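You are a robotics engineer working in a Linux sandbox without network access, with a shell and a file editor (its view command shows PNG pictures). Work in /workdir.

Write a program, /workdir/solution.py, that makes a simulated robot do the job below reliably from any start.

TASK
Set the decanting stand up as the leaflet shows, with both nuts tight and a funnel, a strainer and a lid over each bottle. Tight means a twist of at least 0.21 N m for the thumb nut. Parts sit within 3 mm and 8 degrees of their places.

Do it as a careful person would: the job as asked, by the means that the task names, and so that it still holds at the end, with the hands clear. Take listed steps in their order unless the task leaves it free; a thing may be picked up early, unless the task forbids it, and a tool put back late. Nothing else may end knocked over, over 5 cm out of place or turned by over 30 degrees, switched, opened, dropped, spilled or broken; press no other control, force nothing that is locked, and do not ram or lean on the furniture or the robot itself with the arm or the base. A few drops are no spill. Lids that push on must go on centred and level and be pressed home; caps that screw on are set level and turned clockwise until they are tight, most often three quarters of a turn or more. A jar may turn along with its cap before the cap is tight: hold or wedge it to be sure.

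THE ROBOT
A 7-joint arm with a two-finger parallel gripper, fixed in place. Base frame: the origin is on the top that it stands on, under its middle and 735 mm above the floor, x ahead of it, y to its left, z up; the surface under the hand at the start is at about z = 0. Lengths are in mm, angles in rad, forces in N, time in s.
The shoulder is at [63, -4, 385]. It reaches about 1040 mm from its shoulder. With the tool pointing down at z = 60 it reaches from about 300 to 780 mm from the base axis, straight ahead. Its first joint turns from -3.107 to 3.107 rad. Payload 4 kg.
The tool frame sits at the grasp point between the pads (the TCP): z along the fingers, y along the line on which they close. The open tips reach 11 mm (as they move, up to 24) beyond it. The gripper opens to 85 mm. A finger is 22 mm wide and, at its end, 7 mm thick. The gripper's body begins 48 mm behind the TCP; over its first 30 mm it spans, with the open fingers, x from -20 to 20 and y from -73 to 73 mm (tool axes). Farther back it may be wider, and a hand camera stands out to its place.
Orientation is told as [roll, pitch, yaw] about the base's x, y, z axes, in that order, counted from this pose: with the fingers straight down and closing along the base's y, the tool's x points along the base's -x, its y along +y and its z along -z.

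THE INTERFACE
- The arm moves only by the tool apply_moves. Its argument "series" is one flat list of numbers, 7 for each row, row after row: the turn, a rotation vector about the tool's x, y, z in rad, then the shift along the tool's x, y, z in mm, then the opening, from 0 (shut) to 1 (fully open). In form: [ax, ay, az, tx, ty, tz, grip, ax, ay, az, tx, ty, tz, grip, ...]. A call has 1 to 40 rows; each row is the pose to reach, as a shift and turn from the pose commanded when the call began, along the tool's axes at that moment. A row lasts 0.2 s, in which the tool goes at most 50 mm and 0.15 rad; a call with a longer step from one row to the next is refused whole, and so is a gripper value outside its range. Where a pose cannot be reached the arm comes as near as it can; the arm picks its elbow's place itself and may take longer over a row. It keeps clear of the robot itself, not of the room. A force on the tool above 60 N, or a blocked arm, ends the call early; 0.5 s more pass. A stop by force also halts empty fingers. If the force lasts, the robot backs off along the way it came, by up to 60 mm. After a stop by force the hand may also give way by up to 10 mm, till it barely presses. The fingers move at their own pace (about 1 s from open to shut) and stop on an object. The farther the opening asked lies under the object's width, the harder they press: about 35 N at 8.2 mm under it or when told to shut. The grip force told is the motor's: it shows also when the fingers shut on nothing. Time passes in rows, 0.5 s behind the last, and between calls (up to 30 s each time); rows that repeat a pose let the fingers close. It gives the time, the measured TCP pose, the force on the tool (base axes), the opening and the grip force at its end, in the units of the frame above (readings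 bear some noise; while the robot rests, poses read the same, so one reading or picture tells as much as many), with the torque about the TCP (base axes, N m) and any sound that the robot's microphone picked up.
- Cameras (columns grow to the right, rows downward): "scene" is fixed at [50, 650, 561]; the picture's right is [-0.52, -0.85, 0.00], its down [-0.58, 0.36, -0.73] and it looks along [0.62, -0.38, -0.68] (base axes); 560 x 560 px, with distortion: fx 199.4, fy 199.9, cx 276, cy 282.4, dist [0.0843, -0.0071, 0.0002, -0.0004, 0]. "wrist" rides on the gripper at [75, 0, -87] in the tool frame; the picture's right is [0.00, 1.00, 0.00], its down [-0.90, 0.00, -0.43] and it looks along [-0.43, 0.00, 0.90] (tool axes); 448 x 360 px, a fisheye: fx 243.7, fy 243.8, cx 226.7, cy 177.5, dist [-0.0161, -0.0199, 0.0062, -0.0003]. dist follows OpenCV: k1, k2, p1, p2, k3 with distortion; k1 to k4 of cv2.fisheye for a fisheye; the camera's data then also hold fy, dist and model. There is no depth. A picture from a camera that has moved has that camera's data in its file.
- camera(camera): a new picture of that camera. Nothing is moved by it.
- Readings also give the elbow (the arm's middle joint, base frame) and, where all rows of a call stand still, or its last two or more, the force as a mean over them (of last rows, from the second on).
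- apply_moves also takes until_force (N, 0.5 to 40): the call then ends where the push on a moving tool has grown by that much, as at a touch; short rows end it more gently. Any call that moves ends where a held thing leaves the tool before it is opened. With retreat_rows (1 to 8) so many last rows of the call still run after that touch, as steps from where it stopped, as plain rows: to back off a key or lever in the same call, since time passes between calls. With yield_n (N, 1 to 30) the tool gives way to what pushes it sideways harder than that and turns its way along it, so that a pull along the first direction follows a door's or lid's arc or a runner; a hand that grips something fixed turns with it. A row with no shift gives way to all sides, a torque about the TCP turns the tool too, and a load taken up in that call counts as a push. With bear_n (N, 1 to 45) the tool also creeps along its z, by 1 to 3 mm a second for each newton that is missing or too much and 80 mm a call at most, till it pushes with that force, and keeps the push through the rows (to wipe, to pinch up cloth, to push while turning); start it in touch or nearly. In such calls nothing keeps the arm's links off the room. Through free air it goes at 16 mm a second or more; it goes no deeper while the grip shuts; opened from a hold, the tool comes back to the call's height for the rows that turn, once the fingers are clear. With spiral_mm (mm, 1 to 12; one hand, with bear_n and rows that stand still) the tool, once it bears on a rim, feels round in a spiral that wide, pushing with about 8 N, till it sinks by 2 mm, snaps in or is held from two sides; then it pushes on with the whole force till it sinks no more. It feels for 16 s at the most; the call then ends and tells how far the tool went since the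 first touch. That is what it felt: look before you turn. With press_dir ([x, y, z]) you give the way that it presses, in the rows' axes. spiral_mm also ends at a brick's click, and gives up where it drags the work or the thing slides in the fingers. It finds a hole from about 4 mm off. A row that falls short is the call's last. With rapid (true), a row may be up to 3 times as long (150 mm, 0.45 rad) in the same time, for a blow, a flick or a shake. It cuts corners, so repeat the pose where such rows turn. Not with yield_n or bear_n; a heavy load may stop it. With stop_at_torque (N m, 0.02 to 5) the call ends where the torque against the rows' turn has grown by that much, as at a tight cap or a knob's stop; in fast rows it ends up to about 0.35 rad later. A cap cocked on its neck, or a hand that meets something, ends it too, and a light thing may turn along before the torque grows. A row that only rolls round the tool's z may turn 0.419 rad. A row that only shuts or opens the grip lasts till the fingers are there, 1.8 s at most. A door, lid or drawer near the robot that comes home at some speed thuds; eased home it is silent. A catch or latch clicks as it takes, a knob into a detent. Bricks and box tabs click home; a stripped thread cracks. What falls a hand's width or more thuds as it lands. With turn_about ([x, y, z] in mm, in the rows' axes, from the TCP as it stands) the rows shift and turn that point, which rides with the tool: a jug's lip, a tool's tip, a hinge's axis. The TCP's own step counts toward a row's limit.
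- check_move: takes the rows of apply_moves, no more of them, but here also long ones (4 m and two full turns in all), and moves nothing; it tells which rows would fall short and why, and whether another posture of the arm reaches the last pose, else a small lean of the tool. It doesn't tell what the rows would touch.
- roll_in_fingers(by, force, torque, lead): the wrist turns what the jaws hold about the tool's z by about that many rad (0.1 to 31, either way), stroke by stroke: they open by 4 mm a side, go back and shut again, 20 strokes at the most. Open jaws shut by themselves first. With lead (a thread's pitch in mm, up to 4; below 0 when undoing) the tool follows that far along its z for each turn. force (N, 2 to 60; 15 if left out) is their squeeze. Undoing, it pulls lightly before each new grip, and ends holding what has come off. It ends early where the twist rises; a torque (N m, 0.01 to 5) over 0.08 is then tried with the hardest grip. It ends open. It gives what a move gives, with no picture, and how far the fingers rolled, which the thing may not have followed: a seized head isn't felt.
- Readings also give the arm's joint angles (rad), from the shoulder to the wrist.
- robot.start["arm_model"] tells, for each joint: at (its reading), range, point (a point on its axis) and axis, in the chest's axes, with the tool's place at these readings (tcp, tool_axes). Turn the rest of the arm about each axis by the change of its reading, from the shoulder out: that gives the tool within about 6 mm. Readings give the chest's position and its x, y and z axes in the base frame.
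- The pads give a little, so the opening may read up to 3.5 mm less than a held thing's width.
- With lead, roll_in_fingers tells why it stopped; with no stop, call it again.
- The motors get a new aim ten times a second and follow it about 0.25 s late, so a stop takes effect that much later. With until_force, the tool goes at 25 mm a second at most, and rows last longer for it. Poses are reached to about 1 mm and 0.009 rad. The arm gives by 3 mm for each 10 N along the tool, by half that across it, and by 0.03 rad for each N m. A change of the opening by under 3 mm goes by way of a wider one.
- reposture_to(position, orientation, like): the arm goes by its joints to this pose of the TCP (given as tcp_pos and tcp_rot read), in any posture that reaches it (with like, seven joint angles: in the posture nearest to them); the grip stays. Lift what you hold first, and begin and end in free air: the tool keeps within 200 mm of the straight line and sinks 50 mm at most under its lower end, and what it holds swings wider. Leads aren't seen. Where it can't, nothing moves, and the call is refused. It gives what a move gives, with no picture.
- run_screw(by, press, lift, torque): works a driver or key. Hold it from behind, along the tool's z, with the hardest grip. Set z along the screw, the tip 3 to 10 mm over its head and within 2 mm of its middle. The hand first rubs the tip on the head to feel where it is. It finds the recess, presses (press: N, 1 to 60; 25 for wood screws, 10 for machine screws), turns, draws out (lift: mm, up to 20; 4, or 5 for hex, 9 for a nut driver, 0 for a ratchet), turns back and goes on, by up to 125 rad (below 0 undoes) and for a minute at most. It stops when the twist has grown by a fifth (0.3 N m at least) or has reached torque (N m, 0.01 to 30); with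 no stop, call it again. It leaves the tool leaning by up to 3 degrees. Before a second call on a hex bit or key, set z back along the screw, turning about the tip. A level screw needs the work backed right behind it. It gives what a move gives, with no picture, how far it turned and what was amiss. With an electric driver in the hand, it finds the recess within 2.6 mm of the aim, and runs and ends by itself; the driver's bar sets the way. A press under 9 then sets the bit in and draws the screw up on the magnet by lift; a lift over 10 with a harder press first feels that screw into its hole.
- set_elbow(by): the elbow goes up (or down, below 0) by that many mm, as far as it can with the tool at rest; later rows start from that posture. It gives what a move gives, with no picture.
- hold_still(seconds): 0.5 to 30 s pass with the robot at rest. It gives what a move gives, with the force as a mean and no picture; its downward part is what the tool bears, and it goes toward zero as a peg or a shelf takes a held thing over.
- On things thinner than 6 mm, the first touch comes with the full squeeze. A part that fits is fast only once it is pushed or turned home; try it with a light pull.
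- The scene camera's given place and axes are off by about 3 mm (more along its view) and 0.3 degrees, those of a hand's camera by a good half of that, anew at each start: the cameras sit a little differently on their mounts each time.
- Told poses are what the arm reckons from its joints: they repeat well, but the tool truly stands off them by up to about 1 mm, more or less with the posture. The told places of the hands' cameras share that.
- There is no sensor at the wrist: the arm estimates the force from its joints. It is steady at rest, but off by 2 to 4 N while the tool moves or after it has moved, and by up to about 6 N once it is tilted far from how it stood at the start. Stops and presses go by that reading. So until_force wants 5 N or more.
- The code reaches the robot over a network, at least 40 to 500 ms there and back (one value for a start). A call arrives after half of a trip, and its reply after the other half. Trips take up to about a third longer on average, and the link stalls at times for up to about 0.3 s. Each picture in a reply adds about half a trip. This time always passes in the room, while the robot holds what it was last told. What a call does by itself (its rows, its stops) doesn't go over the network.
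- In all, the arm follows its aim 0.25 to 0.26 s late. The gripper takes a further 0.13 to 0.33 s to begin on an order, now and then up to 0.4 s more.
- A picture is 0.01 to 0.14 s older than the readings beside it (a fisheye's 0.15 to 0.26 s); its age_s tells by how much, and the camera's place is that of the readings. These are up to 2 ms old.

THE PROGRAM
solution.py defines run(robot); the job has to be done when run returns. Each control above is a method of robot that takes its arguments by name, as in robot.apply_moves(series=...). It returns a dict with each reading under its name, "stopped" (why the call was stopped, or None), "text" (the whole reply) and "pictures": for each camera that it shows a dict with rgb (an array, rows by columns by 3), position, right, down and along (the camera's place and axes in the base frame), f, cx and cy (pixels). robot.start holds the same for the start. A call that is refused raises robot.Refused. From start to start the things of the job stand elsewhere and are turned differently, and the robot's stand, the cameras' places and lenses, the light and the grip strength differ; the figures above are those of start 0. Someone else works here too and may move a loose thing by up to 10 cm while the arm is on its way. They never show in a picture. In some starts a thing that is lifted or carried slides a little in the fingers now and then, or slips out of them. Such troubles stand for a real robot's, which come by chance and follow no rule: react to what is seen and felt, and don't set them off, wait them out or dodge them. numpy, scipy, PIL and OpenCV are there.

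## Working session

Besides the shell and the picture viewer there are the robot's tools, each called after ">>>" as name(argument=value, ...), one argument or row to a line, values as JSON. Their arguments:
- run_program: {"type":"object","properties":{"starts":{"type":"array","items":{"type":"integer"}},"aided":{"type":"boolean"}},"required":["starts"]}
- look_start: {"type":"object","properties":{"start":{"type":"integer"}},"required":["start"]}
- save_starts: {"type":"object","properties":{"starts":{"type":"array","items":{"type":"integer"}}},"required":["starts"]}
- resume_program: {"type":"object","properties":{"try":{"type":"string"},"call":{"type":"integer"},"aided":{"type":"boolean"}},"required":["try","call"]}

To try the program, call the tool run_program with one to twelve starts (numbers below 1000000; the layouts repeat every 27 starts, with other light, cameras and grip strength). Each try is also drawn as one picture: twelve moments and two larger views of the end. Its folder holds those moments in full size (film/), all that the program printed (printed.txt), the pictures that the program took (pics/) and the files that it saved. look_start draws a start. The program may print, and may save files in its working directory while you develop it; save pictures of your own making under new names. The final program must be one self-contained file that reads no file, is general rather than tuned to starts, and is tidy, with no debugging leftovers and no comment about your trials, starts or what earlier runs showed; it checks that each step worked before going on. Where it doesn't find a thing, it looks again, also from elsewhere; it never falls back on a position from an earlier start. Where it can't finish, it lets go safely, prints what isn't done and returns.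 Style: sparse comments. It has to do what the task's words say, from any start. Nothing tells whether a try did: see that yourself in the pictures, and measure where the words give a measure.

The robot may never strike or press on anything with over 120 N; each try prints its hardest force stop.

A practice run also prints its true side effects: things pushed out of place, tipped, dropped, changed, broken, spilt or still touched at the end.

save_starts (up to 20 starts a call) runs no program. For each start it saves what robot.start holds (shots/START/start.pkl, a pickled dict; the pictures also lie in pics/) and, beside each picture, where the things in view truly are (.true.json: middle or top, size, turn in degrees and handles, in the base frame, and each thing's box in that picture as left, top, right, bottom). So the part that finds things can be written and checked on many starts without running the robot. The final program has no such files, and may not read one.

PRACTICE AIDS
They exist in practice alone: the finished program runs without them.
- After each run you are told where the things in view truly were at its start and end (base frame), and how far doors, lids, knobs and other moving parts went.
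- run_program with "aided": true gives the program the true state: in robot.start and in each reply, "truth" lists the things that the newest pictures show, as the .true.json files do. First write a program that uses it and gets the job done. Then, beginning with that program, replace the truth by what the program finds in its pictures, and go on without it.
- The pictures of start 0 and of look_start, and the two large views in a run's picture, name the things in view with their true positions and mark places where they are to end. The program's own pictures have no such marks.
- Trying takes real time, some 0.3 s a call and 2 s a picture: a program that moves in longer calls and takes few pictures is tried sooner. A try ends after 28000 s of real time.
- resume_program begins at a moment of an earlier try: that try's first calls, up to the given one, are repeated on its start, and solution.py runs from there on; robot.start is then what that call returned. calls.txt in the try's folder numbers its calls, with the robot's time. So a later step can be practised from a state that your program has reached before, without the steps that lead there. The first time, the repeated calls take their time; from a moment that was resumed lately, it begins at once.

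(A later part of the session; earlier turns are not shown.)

>>> run_program(
  starts=[5,8,10,12,14,17,24,26],
  aided=true,
)

```text
start 5: the program ran to its end; ended at 1370 s after 512 calls; force stops 0; side effects: none; picture: runs/020_start5/film.png
truly, at the start (base frame, mm): steel stand base middle [276.0, 315.0, 70.0], turned 5.0 degrees; bottle nest middle [222.0, 175.0, 8.0], turned -29.0 degrees; funnel bar middle [2.0, 268.0, 21.0], turned -11.0 degrees; spacer sleeve middle [91.0, 329.0, 59.0], turned -11.0 degrees; open frosted bottle middle [384.0, 338.0, 26.0], turned 103.0 degrees; cup funnel middle [347.0, 120.0, 31.0], turned -157.0 degrees; strainer cup middle [727.0, 193.0, 15.0], turned 96.0 degrees; dust lid middle [582.0, 227.0, 19.0], turned -102.0 degrees; spacer sleeve middle [32.0, 341.0, 59.0], turned -11.0 degrees; open frosted bottle middle [377.0, 443.0, 40.0], turned -78.0 degrees; cup funnel middle [698.0, 444.0, 31.0], turned 17.0 degrees; strainer cup middle [745.0, 273.0, 15.0], turned 108.0 degrees; dust lid middle [498.0, 166.0, 11.0], turned -59.0 degrees; thumb nut middle [17.0, 484.0, 7.0], turned 86.0 degrees; thumb nut middle [-80.0, 481.0, 7.0], turned -104.0 degrees; decanting stand leaflet middle [283.0, 578.0, 133.0], turned 1.0 degrees
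truly, at the end (base frame, mm): steel stand base middle [276.0, 315.0, 70.0], turned 5.0 degrees; bottle nest middle [277.0, 315.0, 18.0], turned 5.0 degrees; funnel bar middle [276.0, 315.0, 120.0], turned 5.0 degrees; spacer sleeve middle [195.0, 308.0, 65.0], turned -67.0 degrees; open frosted bottle middle [307.0, 318.0, 54.0], turned -153.0 degrees; cup funnel middle [245.0, 312.0, 115.0], turned -152.0 degrees; strainer cup middle [245.0, 312.0, 141.0], turned 110.0 degrees; dust lid middle [307.0, 318.0, 160.0], turned -47.0 degrees; spacer sleeve middle [358.0, 321.0, 65.0], turned -7.0 degrees; open frosted bottle middle [246.0, 314.0, 54.0], turned -93.0 degrees; cup funnel middle [307.0, 318.0, 115.0], turned 2.0 degrees; dust lid middle [245.0, 312.0, 160.0], turned -44.0 degrees; thumb nut middle [195.0, 308.0, 131.0], turned -79.0 degrees; thumb nut middle [358.0, 321.0, 131.0], turned -140.0 degrees; second decanting stand parts board middle [545.0, 330.0, 25.0], turned 0.0 degrees; decanting stand leaflet middle [283.0, 578.0, 133.0], turned 1.0 degrees
Setback: the bottle cannot be set down as it is held
The stand is set up.

start 8: the program ran to its end; ended at 1331 s after 566 calls; force stops 0; side effects: none; picture: runs/020_start8/film.png
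truly, at the start (base frame, mm): steel stand base middle [337.0, 275.0, 70.0], turned 3.0 degrees; bottle nest middle [350.0, 145.0, 8.0], turned 4.0 degrees; funnel bar middle [82.0, 257.0, 21.0], turned -9.0 degrees; spacer sleeve middle [168.0, 322.0, 59.0], turned -9.0 degrees; open frosted bottle middle [450.0, 186.0, 40.0], turned -26.0 degrees; cup funnel middle [602.0, 369.0, 26.0], turned 63.0 degrees; strainer cup middle [782.0, 208.0, 15.0], turned 139.0 degrees; dust lid middle [423.0, 370.0, 11.0], turned 163.0 degrees; spacer sleeve middle [109.0, 331.0, 59.0], turned -9.0 degrees; open frosted bottle middle [610.0, 201.0, 48.0], turned -116.0 degrees; cup funnel middle [651.0, 64.0, 31.0], turned -28.0 degrees; strainer cup middle [622.0, 498.0, 15.0], turned 12.0 degrees; dust lid middle [677.0, 282.0, 19.0], turned 140.0 degrees; thumb nut middle [38.0, 428.0, 7.0], turned 19.0 degrees; thumb nut middle [-41.0, 404.0, 7.0], turned -169.0 degrees; second decanting stand parts board middle [595.0, 280.0, 25.0], turned 0.0 degrees
truly, at the end (base frame, mm): steel stand base middle [337.0, 275.0, 70.0], turned 3.0 degrees; bottle nest middle [337.0, 275.0, 18.0], turned 3.0 degrees; funnel bar middle [338.0, 274.0, 120.0], turned 3.0 degrees; spacer sleeve middle [256.0, 270.0, 65.0], turned -65.0 degrees; open frosted bottle middle [307.0, 273.0, 54.0], turned -22.0 degrees; cup funnel middle [369.0, 275.0, 115.0], turned 68.0 degrees; strainer cup middle [369.0, 275.0, 141.0], turned -144.0 degrees; dust lid middle [307.0, 273.0, 160.0], turned 146.0 degrees; spacer sleeve middle [419.0, 279.0, 65.0], turned -6.0 degrees; open frosted bottle middle [368.0, 276.0, 54.0], turned -103.0 degrees; cup funnel middle [307.0, 272.0, 115.0], turned -14.0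 degrees; strainer cup middle [308.0, 273.0, 141.0], turned -171.0 degrees; dust lid middle [370.0, 275.0, 160.0], turned -178.0 degrees; thumb nut middle [255.0, 270.0, 131.0], turned -114.0 degrees; thumb nut middle [419.0, 279.0, 131.0], turned 133.0 degrees; decanting stand leaflet middle [325.0, 515.0, 133.0], turned 1.0 degrees
The stand is set up.

start 10: the program ran to its end; ended at 1345 s after 515 calls; force stops 0; side effects: none; picture: runs/020_start10/film.png
truly, at the start (base frame, mm): steel stand base middle [356.0, -24.0, 70.0], turned 47.0 degrees; bottle nest middle [199.0, 86.0, 16.0], turned -45.0 degrees; funnel bar middle [226.0, 177.0, 21.0], turned -45.0 degrees; spacer sleeve middle [334.0, 178.0, 59.0], turned -45.0 degrees; open frosted bottle middle [411.0, -108.0, 40.0], turned 43.0 degrees; cup funnel middle [406.0, -207.0, 17.0], turned 80.0 degrees; strainer cup middle [376.0, -342.0, 15.0], turned -153.0 degrees; dust lid middle [458.0, -380.0, 11.0], turned -151.0 degrees; spacer sleeve middle [291.0, 221.0, 59.0], turned -45.0 degrees; open frosted bottle middle [706.0, -335.0, 40.0], turned 175.0 degrees; cup funnel middle [711.0, -185.0, 39.0], turned 175.0 degrees; strainer cup middle [751.0, -18.0, 15.0], turned 122.0 degrees; dust lid middle [625.0, -226.0, 19.0], turned 28.0 degrees; thumb nut middle [437.0, 90.0, 7.0], turned -152.0 degrees; thumb nut middle [296.0, 347.0, 7.0], turned 45.0 degrees; second decanting stand parts board middle [583.0, -187.0, 25.0], turned -45.0 degrees
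truly, at the end (base frame, mm): steel stand base middle [355.0, -24.0, 70.0], turned 47.0 degrees; bottle nest middle [356.0, -24.0, 18.0], turned 47.0 degrees; funnel bar middle [356.0, -24.0, 120.0], turned -133.0 degrees; spacer sleeve middle [299.0, -83.0, 65.0], turned -37.0 degrees; open frosted bottle middle [335.0, -47.0, 54.0], turned 89.0 degrees; cup funnel middle [335.0, -46.0, 115.0], turned 86.0 degrees; strainer cup middle [335.0, -46.0, 141.0], turned -87.0 degrees; dust lid middle [377.0, -2.0, 160.0], turned -135.0 degrees; spacer sleeve middle [412.0, 36.0, 65.0], turned -128.0 degrees; open frosted bottle middle [377.0, -1.0, 54.0], turned -118.0 degrees; cup funnel middle [378.0, -1.0, 115.0], turned -147.0 degrees; strainer cup middle [377.0, -2.0, 141.0], turned -105.0 degrees; dust lid middle [334.0, -47.0, 160.0], turned 65.0 degrees; thumb nut middle [412.0, 36.0, 131.0], turned -33.0 degrees; thumb nut middle [299.0, -84.0, 131.0], turned -86.0 degrees; decanting stand leaflet middle [566.0, 175.0, 133.0], turned -43.0 degrees
Setback: the strainer cannot be set down as it is held
The stand is set up.

start 12: the program ran to its end; ended at 237 s after 130 calls; force stops 0; side effects: none; picture: runs/020_start12/film.png
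truly, at the start (base frame, mm): steel stand base middle [375.0, 300.0, 70.0], turned 0.0 degrees; bottle nest middle [180.0, 202.0, 16.0], turned 0.0 degrees; funnel bar middle [135.0, 285.0, 21.0], turned 0.0 degrees; spacer sleeve middle [210.0, 362.0, 59.0], turned 0.0 degrees; open frosted bottle middle [798.0, 304.0, 14.0], turned 84.0 degrees; cup funnel middle [539.0, 332.0, 39.0], turned 101.0 degrees; strainer cup middle [772.0, 174.0, 20.0], turned 50.0 degrees; dust lid middle [375.0, 175.0, 11.0], turned 133.0 degrees; spacer sleeve middle [150.0, 362.0, 59.0], turned 0.0 degrees; open frosted bottle middle [471.0, 385.0, 40.0], turned 85.0 degrees; cup funnel middle [664.0, 113.0, 31.0], turned -120.0 degrees; strainer cup middle [523.0, 194.0, 23.0], turned 121.0 degrees; dust lid middle [645.0, 229.0, 19.0], turned -31.0 degrees; thumb nut middle [43.0, 381.0, 15.0], turned 169.0 degrees; thumb nut middle [87.0, 481.0, 7.0], turned -161.0 degrees; decanting stand leaflet middle [362.0, 527.0, 133.0], turned 2.0 degrees
truly, at the end (base frame, mm): steel stand base middle [375.0, 300.0, 70.0], turned 0.0 degrees; bottle nest middle [188.0, 400.0, 15.0], turned -2.0 degrees; funnel bar middle [135.0, 285.0, 21.0], turned 0.0 degrees; spacer sleeve middle [210.0, 362.0, 59.0], turned 0.0 degrees; open frosted bottle middle [798.0, 304.0, 14.0], turned 84.0 degrees; cup funnel middle [539.0, 332.0, 39.0], turned 101.0 degrees; strainer cup middle [772.0, 174.0, 20.0], turned 50.0 degrees; dust lid middle [375.0, 175.0, 11.0], turned 133.0 degrees; spacer sleeve middle [150.0, 362.0, 59.0], turned 0.0 degrees; open frosted bottle middle [471.0, 385.0, 40.0], turned 85.0 degrees; cup funnel middle [664.0, 113.0, 31.0], turned -120.0 degrees; strainer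 cup middle [523.0, 194.0, 23.0], turned 121.0 degrees; dust lid middle [645.0, 229.0, 19.0], turned -31.0 degrees; thumb nut middle [43.0, 381.0, 15.0], turned 169.0 degrees; thumb nut middle [87.0, 481.0, 7.0], turned -161.0 degrees; first decanting stand parts board middle [135.0, 280.0, 12.0], turned 0.0 degrees
Setback: the nest slipped out of the fingers
Setback: there is no way to grip the nest
Setback: there is no way to grip the nest
Setback: there is no way to grip the nest
Setback: there is no way to grip the nest
Setback: there is no way to grip the nest
Setback: there is no way to grip the nest
Setback: there is no way to grip the nest
Stopped, as there is no way to grip the nest.
Not fitted: nest, bottle, bottle, sleeve, sleeve, bar, nut, nut, funnel, funnel, strainer, strainer, lid, lid.

start 14: the program ran to its end; ended at 1204 s after 516 calls; force stops 0; side effects: none; picture: runs/020_start14/film.png
truly, at the start (base frame, mm): steel stand base middle [392.0, 296.0, 70.0], turned -3.0 degrees; bottle nest middle [180.0, 202.0, 16.0], turned 0.0 degrees; funnel bar middle [135.0, 285.0, 21.0], turned 0.0 degrees; spacer sleeve middle [210.0, 362.0, 59.0], turned 0.0 degrees; open frosted bottle middle [405.0, 142.0, 40.0], turned -101.0 degrees; cup funnel middle [570.0, 104.0, 31.0], turned 138.0 degrees; strainer cup middle [437.0, 201.0, 15.0], turned -112.0 degrees; dust lid middle [787.0, 420.0, 15.0], turned -20.0 degrees; spacer sleeve middle [150.0, 362.0, 59.0], turned 0.0 degrees; open frosted bottle middle [591.0, 368.0, 48.0], turned -160.0 degrees; cup funnel middle [740.0, 46.0, 31.0], turned -39.0 degrees; strainer cup middle [665.0, 468.0, 15.0], turned 122.0 degrees; dust lid middle [650.0, 102.0, 11.0],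 turned 141.0 degrees; thumb nut middle [74.0, 488.0, 7.0], turned -111.0 degrees; thumb nut middle [15.0, 397.0, 12.0], turned 66.0 degrees; decanting stand leaflet middle [374.0, 529.0, 133.0], turned 1.0 degrees
truly, at the end (base frame, mm): steel stand base middle [392.0, 296.0, 70.0], turned -3.0 degrees; bottle nest middle [392.0, 296.0, 18.0], turned 177.0 degrees; funnel bar middle [392.0, 296.0, 120.0], turned -3.0 degrees; spacer sleeve middle [310.0, 300.0, 65.0], turned -62.0 degrees; open frosted bottle middle [361.0, 298.0, 54.0], turned -95.0 degrees; cup funnel middle [361.0, 298.0, 115.0], turned 155.0 degrees; dust lid middle [787.0, 420.0, 15.0], turned -20.0 degrees; spacer sleeve middle [473.0, 292.0, 65.0], turned -5.0 degrees; open frosted bottle middle [423.0, 295.0, 54.0], turned -162.0 degrees; cup funnel middle [423.0, 295.0, 115.0], turned -12.0 degrees; strainer cup middle [423.0, 295.0, 141.0], turned 129.0 degrees; dust lid middle [360.0, 298.0, 160.0], turned 158.0 degrees; thumb nut middle [310.0, 300.0, 131.0], turned 161.0 degrees; thumb nut middle [474.0, 292.0, 131.0], turned -32.0 degrees; second decanting stand parts board middle [688.0, 290.0, 25.0], turned 1.0 degrees; decanting stand leaflet middle [374.0, 529.0, 133.0], turned 1.0 degrees
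Setback: there is no way to grip the lid
Setback: there is no way to grip the lid
Setback: there is no way to grip the lid
Setback: there is no way to grip the lid
Setback: there is no way to grip the lid
Setback: there is no way to grip the lid
Setback: there is no way to grip the lid
Setback: there is no way to grip the lid
Stopped, as there is no way to grip the lid.
Not fitted: lid.

start 17: the program ran to its end; ended at 1433 s after 510 calls; force stops 0; side effects: none; picture: runs/020_start17/film.png
truly, at the start (base frame, mm): steel stand base middle [431.0, 221.0, 70.0], turned -130.0 degrees; bottle nest middle [108.0, 450.0, 15.0], turned 55.0 degrees; funnel bar middle [185.0, 335.0, 21.0], turned 0.0 degrees; spacer sleeve middle [260.0, 412.0, 59.0], turned 0.0 degrees; open frosted bottle middle [450.0, 387.0, 40.0], turned -166.0 degrees; cup funnel middle [823.0, 437.0, 31.0], turned 178.0 degrees; strainer cup middle [668.0, 267.0, 23.0], turned 74.0 degrees; dust lid middle [659.0, 45.0, 11.0], turned 146.0 degrees; spacer sleeve middle [200.0, 412.0, 59.0], turned 0.0 degrees; open frosted bottle middle [539.0, 332.0, 14.0], turned 45.0 degrees; cup funnel middle [783.0, 208.0, 31.0], turned -111.0 degrees; strainer cup middle [805.0, 335.0, 23.0], turned 101.0 degrees; dust lid middle [588.0, 219.0, 19.0], turned 53.0 degrees; thumb nut middle [28.0, 285.0, 7.0], turned -6.0 degrees; thumb nut middle [314.0, 429.0, 8.0], turned -165.0 degrees
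truly, at the end (base frame, mm): steel stand base middle [430.0, 221.0, 70.0], turned -130.0 degrees; bottle nest middle [430.0, 222.0, 18.0], turned 50.0 degrees; funnel bar middle [430.0, 221.0, 120.0], turned -130.0 degrees; spacer sleeve middle [378.0, 159.0, 65.0], turned -20.0 degrees; open frosted bottle middle [411.0, 199.0, 54.0], turned -167.0 degrees; cup funnel middle [410.0, 198.0, 115.0], turned -143.0 degrees; strainer cup middle [410.0, 199.0, 141.0], turned 94.0 degrees; dust lid middle [450.0, 247.0, 160.0], turned 165.0 degrees; spacer sleeve middle [484.0, 283.0, 65.0], turned -60.0 degrees; open frosted bottle middle [450.0, 246.0, 54.0], turned -98.0 degrees; cup funnel middle [450.0, 246.0, 115.0], turned -91.0 degrees; dust lid middle [409.0, 199.0, 160.0], turned 72.0 degrees; thumb nut middle [483.0, 284.0, 131.0], turned 163.0 degrees; thumb nut middle [377.0, 158.0, 131.0], turned -155.0 degrees; first decanting stand parts board middle [185.0, 330.0, 12.0], turned 0.0 degrees; decanting stand leaflet middle [495.0, 575.0, 133.0], turned -2.0 degrees
Setback: the funnel is not where it was
The stand is set up.

start 24: the program ran to its end; ended at 275 s after 161 calls; force stops 0; side effects: none; picture: runs/020_start24/film.png
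truly, at the start (base frame, mm): steel stand base middle [289.0, 206.0, 70.0], turned 127.0 degrees; bottle nest middle [99.0, 260.0, 16.0], turned 4.0 degrees; funnel bar middle [49.0, 340.0, 21.0], turned 4.0 degrees; spacer sleeve middle [118.0, 422.0, 59.0], turned 4.0 degrees; open frosted bottle middle [708.0, 367.0, 14.0], turned -85.0 degrees; cup funnel middle [329.0, 419.0, 31.0], turned 76.0 degrees; strainer cup middle [343.0, 353.0, 15.0], turned -93.0 degrees; dust lid middle [737.0, 396.0, 11.0], turned -94.0 degrees; spacer sleeve middle [59.0, 417.0, 59.0], turned 4.0 degrees; open frosted bottle middle [510.0, 432.0, 48.0], turned 153.0 degrees; cup funnel middle [596.0, 488.0, 31.0], turned 118.0 degrees; strainer cup middle [447.0, 145.0, 15.0], turned 56.0 degrees; dust lid middle [602.0, 155.0, 11.0], turned 135.0 degrees; thumb nut middle [-84.0, 428.0, 12.0], turned -80.0 degrees; thumb nut middle [-156.0, 356.0, 7.0], turned 124.0 degrees; decanting stand leaflet middle [244.0, 579.0, 133.0], turned 0.0 degrees
truly, at the end (base frame, mm): steel stand base middle [289.0, 206.0, 70.0], turned 127.0 degrees; bottle nest middle [290.0, 206.0, 18.0], turned -53.0 degrees; funnel bar middle [49.0, 340.0, 21.0], turned 4.0 degrees; spacer sleeve middle [118.0, 422.0, 59.0], turned 4.0 degrees; open frosted bottle middle [708.0, 367.0, 14.0], turned -85.0 degrees; cup funnel middle [329.0, 419.0, 31.0], turned 76.0 degrees; strainer cup middle [343.0, 353.0, 15.0], turned -93.0 degrees; dust lid middle [737.0, 396.0, 11.0], turned -94.0 degrees; spacer sleeve middle [59.0, 417.0, 59.0], turned 4.0 degrees; open frosted bottle middle [309.0, 182.0, 54.0], turned -150.0 degrees; cup funnel middle [596.0, 488.0, 31.0], turned 118.0 degrees; strainer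 cup middle [447.0, 145.0, 15.0], turned 56.0 degrees; dust lid middle [602.0, 155.0, 11.0], turned 135.0 degrees; thumb nut middle [-84.0, 428.0, 12.0], turned -80.0 degrees; thumb nut middle [-156.0, 356.0, 7.0], turned 124.0 degrees; second decanting stand parts board middle [545.0, 330.0, 25.0], turned 0.0 degrees
Setback: there is no way to grip the bottle
Setback: there is no way to grip the bottle
Setback: there is no way to grip the bottle
Setback: there is no way to grip the bottle
Setback: there is no way to grip the bottle
Setback: there is no way to grip the bottle
Setback: there is no way to grip the bottle
Setback: there is no way to grip the bottle
Stopped, as there is no way to grip the bottle.
Not fitted: bottle, sleeve, sleeve, bar, nut, nut, funnel, funnel, strainer, strainer, lid, lid.

start 26: the program ran to its end; ended at 1272 s after 549 calls; force stops 0; side effects: none; picture: runs/020_start26/film.png
truly, at the start (base frame, mm): steel stand base middle [423.0, 111.0, 70.0], turned -134.0 degrees; bottle nest middle [230.0, 152.0, 16.0], turned 0.0 degrees; funnel bar middle [185.0, 235.0, 21.0], turned 0.0 degrees; spacer sleeve middle [260.0, 312.0, 59.0], turned 0.0 degrees; open frosted bottle middle [448.0, 248.0, 40.0], turned 61.0 degrees; cup funnel middle [821.0, 308.0, 31.0], turned -31.0 degrees; strainer cup middle [654.0, 62.0, 15.0], turned 172.0 degrees; dust lid middle [569.0, 118.0, 17.0], turned -89.0 degrees; spacer sleeve middle [200.0, 312.0, 59.0], turned 0.0 degrees; open frosted bottle middle [491.0, 342.0, 40.0], turned 43.0 degrees; cup funnel middle [808.0, 90.0, 31.0], turned -55.0 degrees; strainer cup middle [894.0, 228.0, 15.0], turned 47.0 degrees; dust lid middle [528.0, 272.0, 11.0], turned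 -126.0 degrees; thumb nut middle [65.0, 349.0, 11.0], turned -157.0 degrees; thumb nut middle [128.0, 387.0, 7.0], turned 88.0 degrees; decanting stand leaflet middle [477.0, 478.0, 133.0], turned 1.0 degrees
truly, at the end (base frame, mm): steel stand base middle [423.0, 111.0, 70.0], turned -134.0 degrees; bottle nest middle [424.0, 111.0, 18.0], turned -134.0 degrees; funnel bar middle [424.0, 111.0, 120.0], turned -134.0 degrees; spacer sleeve middle [366.0, 53.0, 65.0], turned -24.0 degrees; open frosted bottle middle [446.0, 133.0, 54.0], turned 18.0 degrees; cup funnel middle [446.0, 133.0, 115.0], turned -5.0 degrees; dust lid middle [403.0, 89.0, 160.0], turned -2.0 degrees; spacer sleeve middle [479.0, 170.0, 65.0], turned -72.0 degrees; open frosted bottle middle [402.0, 88.0, 54.0], turned 30.0 degrees; cup funnel middle [403.0, 89.0, 115.0], turned 1.0 degrees; dust lid middle [446.0, 133.0, 160.0], turned -142.0 degrees; thumb nut middle [480.0, 170.0, 131.0], turned 29.0 degrees; thumb nut middle [366.0, 52.0, 131.0], turned 38.0 degrees; first decanting stand parts board middle [185.0, 230.0, 12.0], turned 0.0 degrees; second decanting stand parts board middle [695.0, 230.0, 25.0], turned 0.0 degrees
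Setback: the strainer is not where it was
The stand is set up.
```

```bash
cd /workdir; ls; ls runs | tail -30; sort -n tmp/mem.txt | head -2; wc -l src/*.py; cat tmp/sum.sh
```

```text
dev
pics
runs
shots
solution.py
src
start0
tmp
009_start5
009_start6
009_start8
010_start12
010_start14
010_start17
010_start19
010_start2
010_start21
010_start24
010_start26
010_start7
010_start9
011_start4
012_start4
013_start4
014_start4
017_start11
017_start22
017_start4
018_start22
019_start22
020_start10
020_start12
020_start14
020_start17
020_start24
020_start26
020_start5
020_start8
1641
1647
   80 src/a_geom.py
  227 src/b_shapes.py
  187 src/c_view.py
  178 src/d_search.py
  171 src/e_scene.py
  120 src/f_room.py
  106 src/g_arm.py
  147 src/h_plan.py
  402 src/i_job.py
 1618 total
for d in /workdir/runs/$1*; do echo "== $(basename $d) $(grep -c ' install .* -> ' $d/log.txt) installs"; grep -E "${2:-feel_in|SLID|PRINT|short|check_move|END|set_aside|Error|find_stand|lose}" $d/log.txt | grep -vE "feel_in.*True [a-z]+ -?[0-2]\.[0-9] err" | sed -E 's/^\[ *[0-9]+ (c[0-9]+) t[0-9]+\]/\1/; s/feel_in \[[^]]*\]/feel/; s/  +/ /g' | cut -c1-${3:-150}; done
```

```bash
cd /workdir; cat src/a_geom.py src/b_shapes.py src/c_view.py
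```

```text
"""Sets up the decanting stand: finds the parts with the hand camera and fits them in the leaflet's order."""
import collections
import copy
import functools
import itertools

import cv2
import numpy as np
from scipy.spatial.transform import Rotation

cv2.setNumThreads(1)
X, Y, Z = np.eye(3)
TAU = 2 * np.pi


# ---------------------------------------------------------------- poses

def turn(vector):
    return Rotation.from_rotvec(vector).as_matrix()


def turn_of(matrix):
    return Rotation.from_matrix(matrix).as_rotvec()


def pose(place=(0, 0, 0), axes=np.eye(3)):
    T = np.zeros(np.broadcast_shapes(np.shape(place)[:-1], np.shape(axes)[:-2]) + (4, 4))
    T[..., :3, :3], T[..., :3, 3], T[..., 3, 3] = axes, place, 1
    return T


def inverse(T):
    return np.linalg.inv(T)


def moved(T, points):
    points = np.asarray(points)
    shift = T[..., None, :3, 3] if points.ndim > 1 else T[..., :3, 3]
    return points @ np.swapaxes(T[..., :3, :3], -1, -2) + shift


def norm(v):
    return np.sqrt(np.sum(np.square(v), -1))


def unit(v):
    return v / (norm(v)[..., None] + 1e-12)


def wrap(angle):
    return (angle + np.pi) % TAU - np.pi


def heading(angle):
    return np.stack([np.cos(angle), np.sin(angle), 0 * angle], -1)


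def tipped(axis):
    """The least turn that takes z to the axis."""
    hinge = np.cross(Z, axis) + 1e-9 * X
    return turn(unit(hinge) * np.arctan2(norm(hinge), axis[..., 2])[..., None])


def blend(start, end, shares):
    """The poses at these shares of the straight way from one pose to another."""
    shift, swing = end[:3, 3] - start[:3, 3], turn_of(end[:3, :3] @ start[:3, :3].T)
    return pose(start[:3, 3] + np.outer(shares, shift), turn(np.outer(shares, swing)) @ start[:3, :3])


def yaw_of(T):
    return np.arctan2(T[..., 1, 0], T[..., 0, 0])


def grid(*axes):
    return np.stack(np.meshgrid(*axes, indexing='ij'), -1).reshape(-1, len(axes))


def span(low, high, step):
    return np.linspace(low, high, int(np.ceil(abs(high - low) / step)) + 1)


# ---------------------------------------------------------------- shapes

def loop(half_x, half_y, corner, step):
    """Points round a rounded rectangle and its outward normals."""
    signs = np.array([[1, 1, 0], [-1, 1, 0], [-1, -1, 0], [1, -1, 0]])
    hubs = signs * [half_x - corner, half_y - corner, 0]
    points, normals = [], []
    for k in range(4):
        n = max(round(corner * TAU / 4 / step), 3 if corner > 3 else 0)
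        normals.append(heading((k + (np.arange(n) + .5) / max(n, 1)) * TAU / 4))
        points.append(hubs[k] + corner * normals[-1])
        side = hubs[(k + 1) % 4] - hubs[k]
        n = round(norm(side) / step)
        normals.append(heading(np.full(n, (k + 1) * TAU / 4)))
        points.append(hubs[k] + corner * normals[-1] + np.outer((np.arange(n) + .5) / max(n, 1), side))
    return np.vstack(points), np.vstack(normals)


class Solid:
    """Has edges: rows of point, tangent and the normals of the two faces that meet there."""

    def outline(self, eye):
        point, tangent, first, second = np.swapaxes(self.edges, 0, 1)
        facing = [np.sum((eye - point) * normal, 1) > 0 for normal in (first, second)]
        seen = facing[0] | facing[1]
        return point[seen], tangent[seen], np.where(facing[0] & facing[1], .6, 1)[seen]


class Lathe(Solid):
    """A turned solid, given by its half section (r, z), counter-clockwise."""

    def __init__(self, section, at=(0, 0), step=2.5):
        self.at, self.step = np.array([*at, 0.]), step
        self.start = np.array(section, float)
        self.run = np.roll(self.start, -1, 0) - self.start
        self.normal = unit(self.run[:, ::-1] * [1, -1])
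        edges, skin = [], []
        for (r, z), run, before, after in zip(self.start, self.run, np.roll(self.normal, 1, 0), self.normal):
            if r > 0 and before @ after < .9:
                point, out = loop(r, r, r, step)
                faces = [nr * out + nz * Z for nr, nz in (before, after)]
                edges.append(np.stack([self.at + point + z * Z, np.cross(Z, out), *faces], 1))
            for rr, zz in (r, z) + np.outer(span(0, 1, 2.5 / norm(run))[:-1], run):
                skin.append(self.at + heading(span(0, TAU, 2.5 / (rr + .1))) * rr + zz * Z)
        self.edges, self.skin = np.vstack(edges), np.vstack(skin)

    def outline(self, eye):
        parts = [super().outline(eye)]
        eye = eye - self.at
        for start, run, (nr, nz) in zip(self.start, self.run, self.normal):
            n = round(norm(run) / self.step)
            cos = (nr * start[0] - nz * (eye[2] - start[1])) / (nr * norm(eye[:2]) + 1e-9)
            if nr > .1 and n and abs(cos) < 1:
                r, z = (start + np.outer((np.arange(n) + .5) / n, run)).T
                for out in heading(np.arctan2(eye[1], eye[0]) + np.arccos(cos) * np.array([-1, 1])):
                    tangent = np.tile(nr * Z - nz * out, (n, 1))
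                    parts.append((self.at + np.outer(r, out) + np.outer(z, Z), tangent, np.ones(n)))
        return [np.concatenate(column) for column in zip(*parts)]

    def hides(self, points, eye):
        p, d = (points - self.at).T[:, :, None], unit(eye - points).T[:, :, None]
        nr, nz = self.normal.T
        offset = np.sum(self.normal * self.start, 1) - nz * p[2]
        a = nr ** 2 * (d[0] ** 2 + d[1] ** 2) - (nz * d[2]) ** 2 + 1e-12
        b = nr ** 2 * (p[0] * d[0] + p[1] * d[1]) + offset * nz * d[2]
        c = nr ** 2 * (p[0] ** 2 + p[1] ** 2) - offset ** 2
        t = (-b + np.sqrt(np.maximum(b * b - a * c, 0)) * np.array([-1, 1])[:, None, None]) / a
        r = np.hypot(p[0] + t * d[0], p[1] + t * d[1]) - self.start[:, 0]
        z = p[2] + t * d[2] - self.start[:, 1]
        share = (r * self.run[:, 0] + z * self.run[:, 1]) / norm(self.run) ** 2
        return ((t > .7) & (abs(r * nr + z * nz) < .01) & (share >= 0) & (share <= 1)).any((0, 2))


class Plate(Solid):
    """A slab with rounded corners. Its holes are (x, half x, half y, corner radius, depth)."""

    def __init__(self, half_x, half_y, corner, foot, top, holes=(), at=(0, 0), step=2.5):
        self.at, self.holes = np.array([*at, 0.]), holes
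        self.low, self.high = self.at + [-half_x, -half_y, foot], self.at + [half_x, half_y, top]
        point, out = loop(half_x, half_y, corner, step)
        rims = [(point + top * Z, out, Z), (point + foot * Z, out, -Z)]
        for x, *size, depth in holes:
            point, out = loop(*size, step)
            rims.append((point + [x, 0, top], -out, Z))
            rims.append((point + [x, 0, top - depth], -out, Z if depth < top - foot else -Z))
        self.edges = np.vstack([np.stack([self.at + point, np.cross(Z, out), out, cap + 0 * out], 1)
                                for point, out, cap in rims])
        self.skin = box_skin(self.low, self.high, 2.5)
        self.skin = self.skin[~self.in_hole(self.skin)]

    def in_hole(self, points):
        inside = np.zeros(points.shape[:-1], bool)
        for x, half_x, half_y, corner, depth in self.holes:
            off = np.maximum(abs(points[..., :2] - self.at[:2] - [x, 0]) - [half_x - corner, half_y - corner], 0)
            inside |= (norm(off) < corner + .1) & (points[..., 2] > self.high[2] - depth - .1)
        return inside

    def hides(self, points, eye):
        d = unit(eye - points) + 1e-9
        ends = (np.array([self.low + .2, self.high - .2])[:, None] - points) / d
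        enter, leave = np.maximum(ends.min(0).max(1), 0), ends.max(0).min(1)
        t = enter + np.linspace(0, 1, 4)[:, None] * (leave - enter)
        inside = points + t[..., None] * d
        corner = (abs(inside - (self.low + self.high) / 2) > (self.high - self.low) / 2 - 3)[..., :2].all(-1)
        return (leave > enter + .5) & ~(self.in_hole(inside) | corner).all(0)


def box_skin(low, high, step):
    axes = [span(a, b, step) for a, b in zip(low, high)]
    return np.vstack([grid(*axes[:k], [low[k], high[k]], *axes[k + 1:]) for k in range(3)])


class Shape:
    """Solids, and lines that nothing of them hides."""

    def __init__(self, name, colour, *solids, centre=None, lines=()):
        self.name, self.colour, self.solids = name, colour, solids
        self.lines = [(line, unit(np.gradient(line, axis=0)), np.ones(len(line))) for line in lines]
        self.round = len(solids) == 1 and isinstance(solids[0], Lathe)
        self.skin = np.vstack([solid.skin for solid in solids] or lines)
        self.low, self.high = self.skin.min(0), self.skin.max(0)
        self.centre = (self.low + self.high) / 2 if centre is None else np.array(centre)
        self.radius = norm(self.skin - self.centre).max()
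        self.known = {}

    def hides(self, points, eye):
        return np.any([solid.hides(points, eye) for solid in self.solids], 0)

    def outline(self, eye):
        """The edges seen from the eye: points, tangents and weights."""
        parts = list(self.lines)
        if self.solids:
            columns = [np.concatenate(c) for c in zip(*(solid.outline(eye) for solid in self.solids))]
            seen = ~self.hides(columns[0], eye)
            parts.append([column[seen] for column in columns])
        return [np.concatenate(c) for c in zip(*parts)]

    def sketch(self, eye):
        """A thinned outline for searching, shared among like views."""
        ray = eye - self.centre
        rise, bearing = np.arctan2(ray[2], norm(ray[:2])), np.arctan2(ray[1], ray[0])
        key = round(rise / .06), 0 if self.round else round(bearing / .15), round(np.log(norm(ray)) / .3)
            way = heading(key[1] * .15) * np.cos(key[0] * .06) + Z * np.sin(key[0] * .06)
            columns = self.outline(self.centre + way * np.exp(key[2] * .3))
            pick = np.linspace(0, len(columns[0]) - 1, 60 if self.round else 110).astype(int)
            self.known[key] = [column[pick] for column in columns]
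        points, tangents, weights = self.known[key]
        cos, sin = (np.cos(bearing), np.sin(bearing)) if self.round else (1, 0)
        spin = np.array([[cos, sin, 0], [-sin, cos, 0], [0, 0, 1]])
        return points @ spin, tangents @ spin, weights


def tube(outer, inner, foot, top, **where):
    return Lathe([(inner, foot), (outer, foot), (outer, top), (inner, top)], **where)


def bores(x, radius, depth):
    return [(side * x, radius, radius, radius, depth) for side in (-1, 1)]


POST_X, BOTTLE_X, POST_TOP, BOARD_TOP, RIB_TOP = 82, 31, 139, 8, 17
BASE = Shape('base', 'grey', Plate(100, 45, 5, 0, 14, [(0, 61, 27, 1, 4)]),
             *(tube(4, 0, 14, POST_TOP, at=(x, 0)) for x in (-POST_X, POST_X)))
NEST = Shape('nest', 'teal', Plate(60, 26, 4, 0, 16, bores(BOTTLE_X, 15, 12)))
BAR = Shape('bar', 'red', Plate(100, 21, 5, 0, 8, bores(BOTTLE_X, 14, 8) + bores(POST_X, 4.75, 8)))
SLEEVE = Shape('sleeve', 'black', tube(8.9, 5.2, 0, 102))
NUT = Shape('nut', 'brass', Lathe([(4.2, 0), (9, 0), (9, 4.5), (14.9, 4.5), (14.9, 14), (4.2, 14)]))
BOTTLE = Shape('bottle', 'grey', Lathe([(0, 0), (14, 0), (14, 59), (9.1, 66.7), (9.1, 80), (7.5, 80), (7.5, 2), (0, 2)]),
               lines=[loop(13, 13, 13, 3.5)[0] + 1.5 * Z])
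FUNNEL = Shape('funnel', 'grey', Lathe([(3.5, 0), (5, 0), (5, 28), (13, 40), (21.5, 40), (21.5, 62), (19.3, 62),
                                        (19.3, 42), (12, 42), (3.5, 28)]))
STRAINER = Shape('strainer', 'grey', Lathe([(0, 0), (18.5, 0), (18.5, 29), (16.9, 29), (16.9, 1.5), (0, 1.5)]))
LID = Shape('lid', 'blue', Lathe([(0, 0), (16, 0), (16, 7), (20, 7), (20, 10), (7, 10), (7, 22), (0, 22)]))
SLAB = Plate(120, 115, 0, 0, BOARD_TOP, step=6)
PEG_BOARD = Shape('board', 'wood', SLAB, *(tube(3.5, 0, 8, 24, at=(x, 82)) for x in (15, 75)),
                  *(Plate(4, 18, 0, 8, RIB_TOP, at=(x, 5)) for x in (-57, 57)))
TUBE_BOARD = Shape('board', 'wood', SLAB, *(tube(17.5, 14, 8, 49, at=(x, -3)) for x in (-80, 0)),
                   *(tube(19, 15.5, 8, 15, at=(x, 80)) for x in (-60, 30)))
LEAFLET = Shape('leaflet', 'red', Plate(210, 152, 0, -3, -1, at=(0, 152), step=6),
                Plate(69, 31, 4, -1, 0, bores(21, 13.5, .1), at=(125, 47), step=6), centre=(125, 47, 0))
MAST = (-57, 170)
PEDESTAL = Shape('robot', 'black', Plate(105, 216, 0, 68, 101, at=(15, 0), step=8), tube(48, 0, 101, 400, at=(60, 0)),
                 tube(45, 0, 101, 108, at=MAST), tube(28, 0, 101, 600, at=MAST))
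PAD_OUTLINE = (-10.6, 42.7, -13.7), (-10.6, 42.7, 10.3), (9.1, 42.7, 10.3), (9.1, 50.3, 10.3), (9.1, 50.3, 3.3)
OPEN_PADS = Shape('pads', 'black', lines=[np.linspace(a, b, round(norm(np.subtract(a, b)) / 1.5))[1:-1] * [1, side, 1]
                                          for a, b in zip(PAD_OUTLINE, PAD_OUTLINE[1:]) for side in (-1, 1)])
LEAFLET_SLOPE = np.radians(60)
STEPS = (NEST, BOTTLE, BOTTLE, SLEEVE, SLEEVE, BAR, NUT, NUT, FUNNEL, FUNNEL, STRAINER, STRAINER, LID, LID)


class Thing:
    """A shape at a pose. The pose of a held thing is in the tool's frame; a fitted one has a home on the base."""

    def __init__(self, shape, T, held=False, home=None):
        self.shape, self.T, self.held, self.home = shape, T, held, home

    @property
    def centre(self):
        return moved(self.T, self.shape.centre)

    @property
    def axis(self):
        return self.T[:3, 2]

    @property
    def tilt(self):
        return np.arccos(min(self.T[2, 2], 1))

    def seen_at(self, view):
        return view.tool @ self.T if self.held else self.T


def hand_boxes(opening):
    """The hand as boxes (low and high corner) in the tool's frame."""
    h, tip = opening / 2, tip_reach(opening)
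    side = [((-11, h, tip - 7), (11, h + 7, tip)), ((-11, h, tip - 38), (11, h + 13.5, tip - 7)),
            ((-14, h, tip - 58), (14, h + 32, tip - 38)), ((-19, 0, -100), (19, 65 + opening / 7, -48))]
    other = [((a[0], -b[1], a[2]), (b[0], -a[1], b[2])) for a, b in side]
    rest = [((-58, -19, -120), (-28, 19, -80)), ((38, -16, -140), (104, 16, -80)), ((36, -48, -200), (90, 48, -138))]
    return np.array(side + other + rest, float)


def tip_reach(opening):
    return 24 - .92 * (57.15 - np.sqrt(57.15 ** 2 - (opening / 2 - 4.9) ** 2))


# ---------------------------------------------------------------- pictures

BINS = 8


def sample(image, uv):
    uv = np.asarray(uv, np.float32)
    flat = uv.reshape(-1, uv.shape[-2], 2)
    values = cv2.remap(image, flat, None, cv2.INTER_LINEAR, borderMode=cv2.BORDER_REPLICATE)
    return values.reshape(uv.shape[:-1] + image.shape[2:])


def blur(image, sigma):
    return cv2.GaussianBlur(image, (0, 0), sigma)


def camera_pose(picture):
    u, _, vt = np.linalg.svd(np.array([picture[k] for k in ('right', 'down', 'along')]).T)
    return pose(picture['position'], u @ vt)


class Mount:
    """The hand camera's pose on the tool, shared by all views."""

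    def __init__(self, T):
        self.T = T


class View:
    def __init__(self, picture, tool, mount, opening):
        self.tool, self.mount, self.rgb = tool, mount, picture['rgb']
        self.focus = np.array([picture['f'], picture['fy']], np.float32)
        self.middle = np.array([picture['cx'], picture['cy']], np.float32)
        self.dist = [float(k) for k in picture['dist']]
        self.size = np.array(self.rgb.shape[1::-1])
        self.smooth = blur(self.rgb.astype(np.float32), .7)
        self.free = self.clear_of_hand(opening)
        self.grain = 2.5 * float(np.median(self.slopes()[0][self.free]))
        self.colours = self.sort_colours()

    @property
    def camera(self):
        return self.tool @ self.mount.T

    @property
    def eye(self):
        return self.camera[:3, 3]

    def pixels(self, local):
        r = np.hypot(local[..., 0], local[..., 1]) + 1e-6
        angle = np.minimum(np.arctan2(r, local[..., 2]), 1.5)
        a, k = angle * angle, self.dist
        scale = angle * (1 + a * (k[0] + a * (k[1] + a * (k[2] + a * k[3])))) / r
        return local[..., :2] * scale[..., None] * self.focus + self.middle

    def project(self, points):
        return self.pixels(moved(inverse(self.camera), points))

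    def index(self, uv):
        u, v = (np.clip(uv[..., k] + .5, 0, self.size[k] - 1).astype(np.int32) for k in (0, 1))
        return v, u

    def sees(self, uv):
        return self.free[self.index(uv)]

    def clear_of_hand(self, opening):
        dark = (self.smooth.max(2) < 14).astype(np.uint8)
        rows, columns = np.indices(dark.shape)
        mask = dark & (np.hypot(columns - self.middle[0], rows - self.middle[1]) > .5 * self.size[0])
        mask[[0, -1]], mask[:, [0, -1]] = 1, 1
        mask = cv2.dilate(mask, np.ones((5, 5)))
        for low, high in hand_boxes(opening)[:8]:
            corners = self.pixels(moved(inverse(self.mount.T), box_skin(low - .5, high + .5, 15)))
            cv2.fillConvexPoly(mask, cv2.convexHull(corners.round().astype(np.int32)), 1)
        return cv2.dilate(mask, np.ones((5, 5))) == 0

    def slopes(self):
        """Strength and direction of the colour gradient."""
        gx, gy = (cv2.Sobel(self.smooth, -1, *order, scale=1 / 8) for order in ((1, 0), (0, 1)))
        xx, xy, yy = (gx * gx).sum(2), (gx * gy).sum(2), (gy * gy).sum(2)
        return np.sqrt((xx + yy + np.hypot(xx - yy, 2 * xy)) / 2), np.arctan2(2 * xy, xx - yy) / 2

    def edge_maps(self):
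        """The sharp edges, and for each direction how near such an edge each pixel is (both in percent)."""
        strength, angle = self.slopes()
        uv = np.dstack(np.indices(angle.shape)[::-1]).astype(np.float32)
        beside = {k: sample(strength, uv + k * np.dstack([np.cos(angle), np.sin(angle)])) for k in (-3, -1, 1, 3)}
        crest = self.free & (strength >= beside[1]) & (strength >= beside[-1])
        sharp = np.maximum(strength - .35 * (beside[3] + beside[-3]), 0) ** 4
        edge = 100 * crest.astype(np.float32) * sharp / (sharp + (.75 * self.grain) ** 4)
        maps = [np.minimum(4 * blur(edge * np.exp(3 * np.cos(2 * angle - k * TAU / BINS) - 3), 1.5), 100) for k in range(BINS)]
        return edge.astype(np.uint8), (maps - blur(np.mean(maps, 0), 4)).astype(np.int8)

    def sort_colours(self):
        light = np.log(self.smooth + 6)
        tint = light[..., [0, 2, 1]] - light[..., 1:2] * [1, 1, 0]
        table = self.free & (norm(tint[..., :2] - [-.03, .07]) < .17) & (self.smooth[..., 1] > 70)
        red, blue, bright = np.moveaxis(tint - (np.median(tint[table], 0) if table.any() else [0, 0, 5]), 2, 0)
        hue, vivid = np.degrees(np.arctan2(blue, red)), np.hypot(red, blue)
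        tests = {'red': (abs(hue + 15) < 20) & (vivid > .25), 'teal': (abs(hue) > 160) & (vivid > .17),
                 'blue': (abs(hue - 135) < 22) & (vivid > .27), 'brass': (abs(hue + 80) < 14) & (vivid > .45),
                 'wood': (abs(hue + 40) < 40) & (vivid > .17), 'black': (bright < -.5) & (vivid < .3),
                 'grey': vivid < .17}
        return {name: (test & self.free).astype(np.uint8) for name, test in tests.items()}

    def edges_across(self, uv, normal, reach):
        """Offsets and strengths of the edges on each point's normal."""
        steps = np.arange(-reach - 1, reach + 1.1, .5)
        line = uv[:, None] + steps[:, None] * normal[:, None]
        along = normal[:, None, ::-1] * [1, -1]
        profile = sum(sample(self.smooth, line + k * along) for k in (-1, 0, 1)) / 3
        slope = norm(profile[:, 2:] - profile[:, :-2])
        left, mid, right = slope[:, :-2], slope[:, 1:-1], slope[:, 2:]
        peak = (mid > left) & (mid >= right) & self.sees(line[:, 2:-2])
        offset = steps[2:-2] + .25 * np.where(peak, (right - left) / np.maximum(2 * mid - left - right, 1e-6), 0)
        strength = mid ** 4 / (mid ** 4 + (.8 * self.grain) ** 4)
        return offset, peak * strength * np.sqrt(mid / (mid.max(1, keepdims=True) + 1e-6))


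def visible_edges(thing, view, others):
    """Points, pixels, image normals and weights of the thing's edges that the view shows."""
    T = thing.seen_at(view)
    points, tangents, weights = thing.shape.outline(moved(inverse(T), view.eye))
    points, tangents = moved(T, points), tangents @ T[:3, :3].T
    uv = view.project(points)
    along = view.project(points + .5 * tangents) - uv
    seen = view.sees(uv)
    rays = unit(points - view.eye)
    for other in others:
        if other is not thing:
            T = other.seen_at(view)
            near = seen & (norm(np.cross(moved(T, other.shape.centre) - view.eye, rays)) < other.shape.radius)
            if near.any():
                back = inverse(T)
                seen[near] = ~other.shape.hides(moved(back, points[near]), moved(back, view.eye))
    weights = weights * np.minimum(norm(along) * 2.5, 1)
    return points[seen], uv[seen], unit(along[seen, ::-1] * [1, -1]), weights[seen]


def in_view(thing, view):
    centre = moved(thing.seen_at(view), thing.shape.centre)
    margin = thing.shape.radius / norm(centre - view.eye) * view.focus
    return (abs(view.project(centre) - view.middle) < view.size / 2 + margin).all()


def fit(groups, views, others=(), reaches=(6, 3, 2), mount_spread=None):
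    """Moves groups of things till their edges lie on those in the views.

    A group is (things, spread): how far it may shift (x, y, z) and turn (x, y, z) from where it is."""
    spreads = [spread for _, spread in groups] + ([mount_spread] if mount_spread else [])
    prior = 1 / np.concatenate(spreads) ** 2
    total = np.zeros(len(prior))
    for reach in reaches:
        blocks = []
        for view, (k, (things, _)) in itertools.product(views, enumerate(groups)):
            for thing in things:
                points, uv, normal, weights = visible_edges(thing, view, others) if in_view(thing, view) else [()] * 4
                if len(points) < 4:
                    continue
                pull = np.stack([np.sum((view.project(points + .1 * e) - uv) * normal, 1) for e in (X, Y, Z)], 1) * 10
                axes = view.tool[:3, :3] if thing.held else np.eye(3)
                hub = moved(things[0].seen_at(view), things[0].shape.centre)
                rows = np.zeros((len(points), len(prior)))
                rows[:, 6 * k:6 * k + 6] = np.hstack([pull @ axes, np.cross(points - hub, pull) @ axes])
                if mount_spread:
                    axes, hub = view.tool[:3, :3], view.tool[:3, 3]
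                    rows[:, -6:] = -np.hstack([pull @ axes, np.cross(points - hub, pull) @ axes])
                blocks.append((rows, weights, *view.edges_across(uv, normal, reach)))
        if not blocks:
            return
        rows, weights, offsets, strengths = (np.concatenate(column) for column in zip(*blocks))
        step = np.zeros(len(prior))
        for sigma in np.geomspace(reach / 2, max(reach / 5, .6), 6):
            shares = strengths * np.exp(-.5 * ((offsets - (rows @ step)[:, None]) / sigma) ** 2)
            shares *= (weights / (shares.sum(1) + .15))[:, None] / (2 + sigma ** 2)
            step = np.linalg.solve(rows.T @ (rows * shares.sum(1)[:, None]) + np.diag(prior),
                                   rows.T @ np.sum(shares * offsets, 1) - prior * total)
        total += step
        for (things, _), change in zip(groups, step.reshape(-1, 6)):
            hub = things[0].centre
            for thing in things:
                thing.T = pose(hub + change[:3], turn(change[3:])) @ pose(-hub) @ thing.T
        if mount_spread:
            views[0].mount.T = pose(step[-6:-3], turn(step[-3:])) @ views[0].mount.T
```

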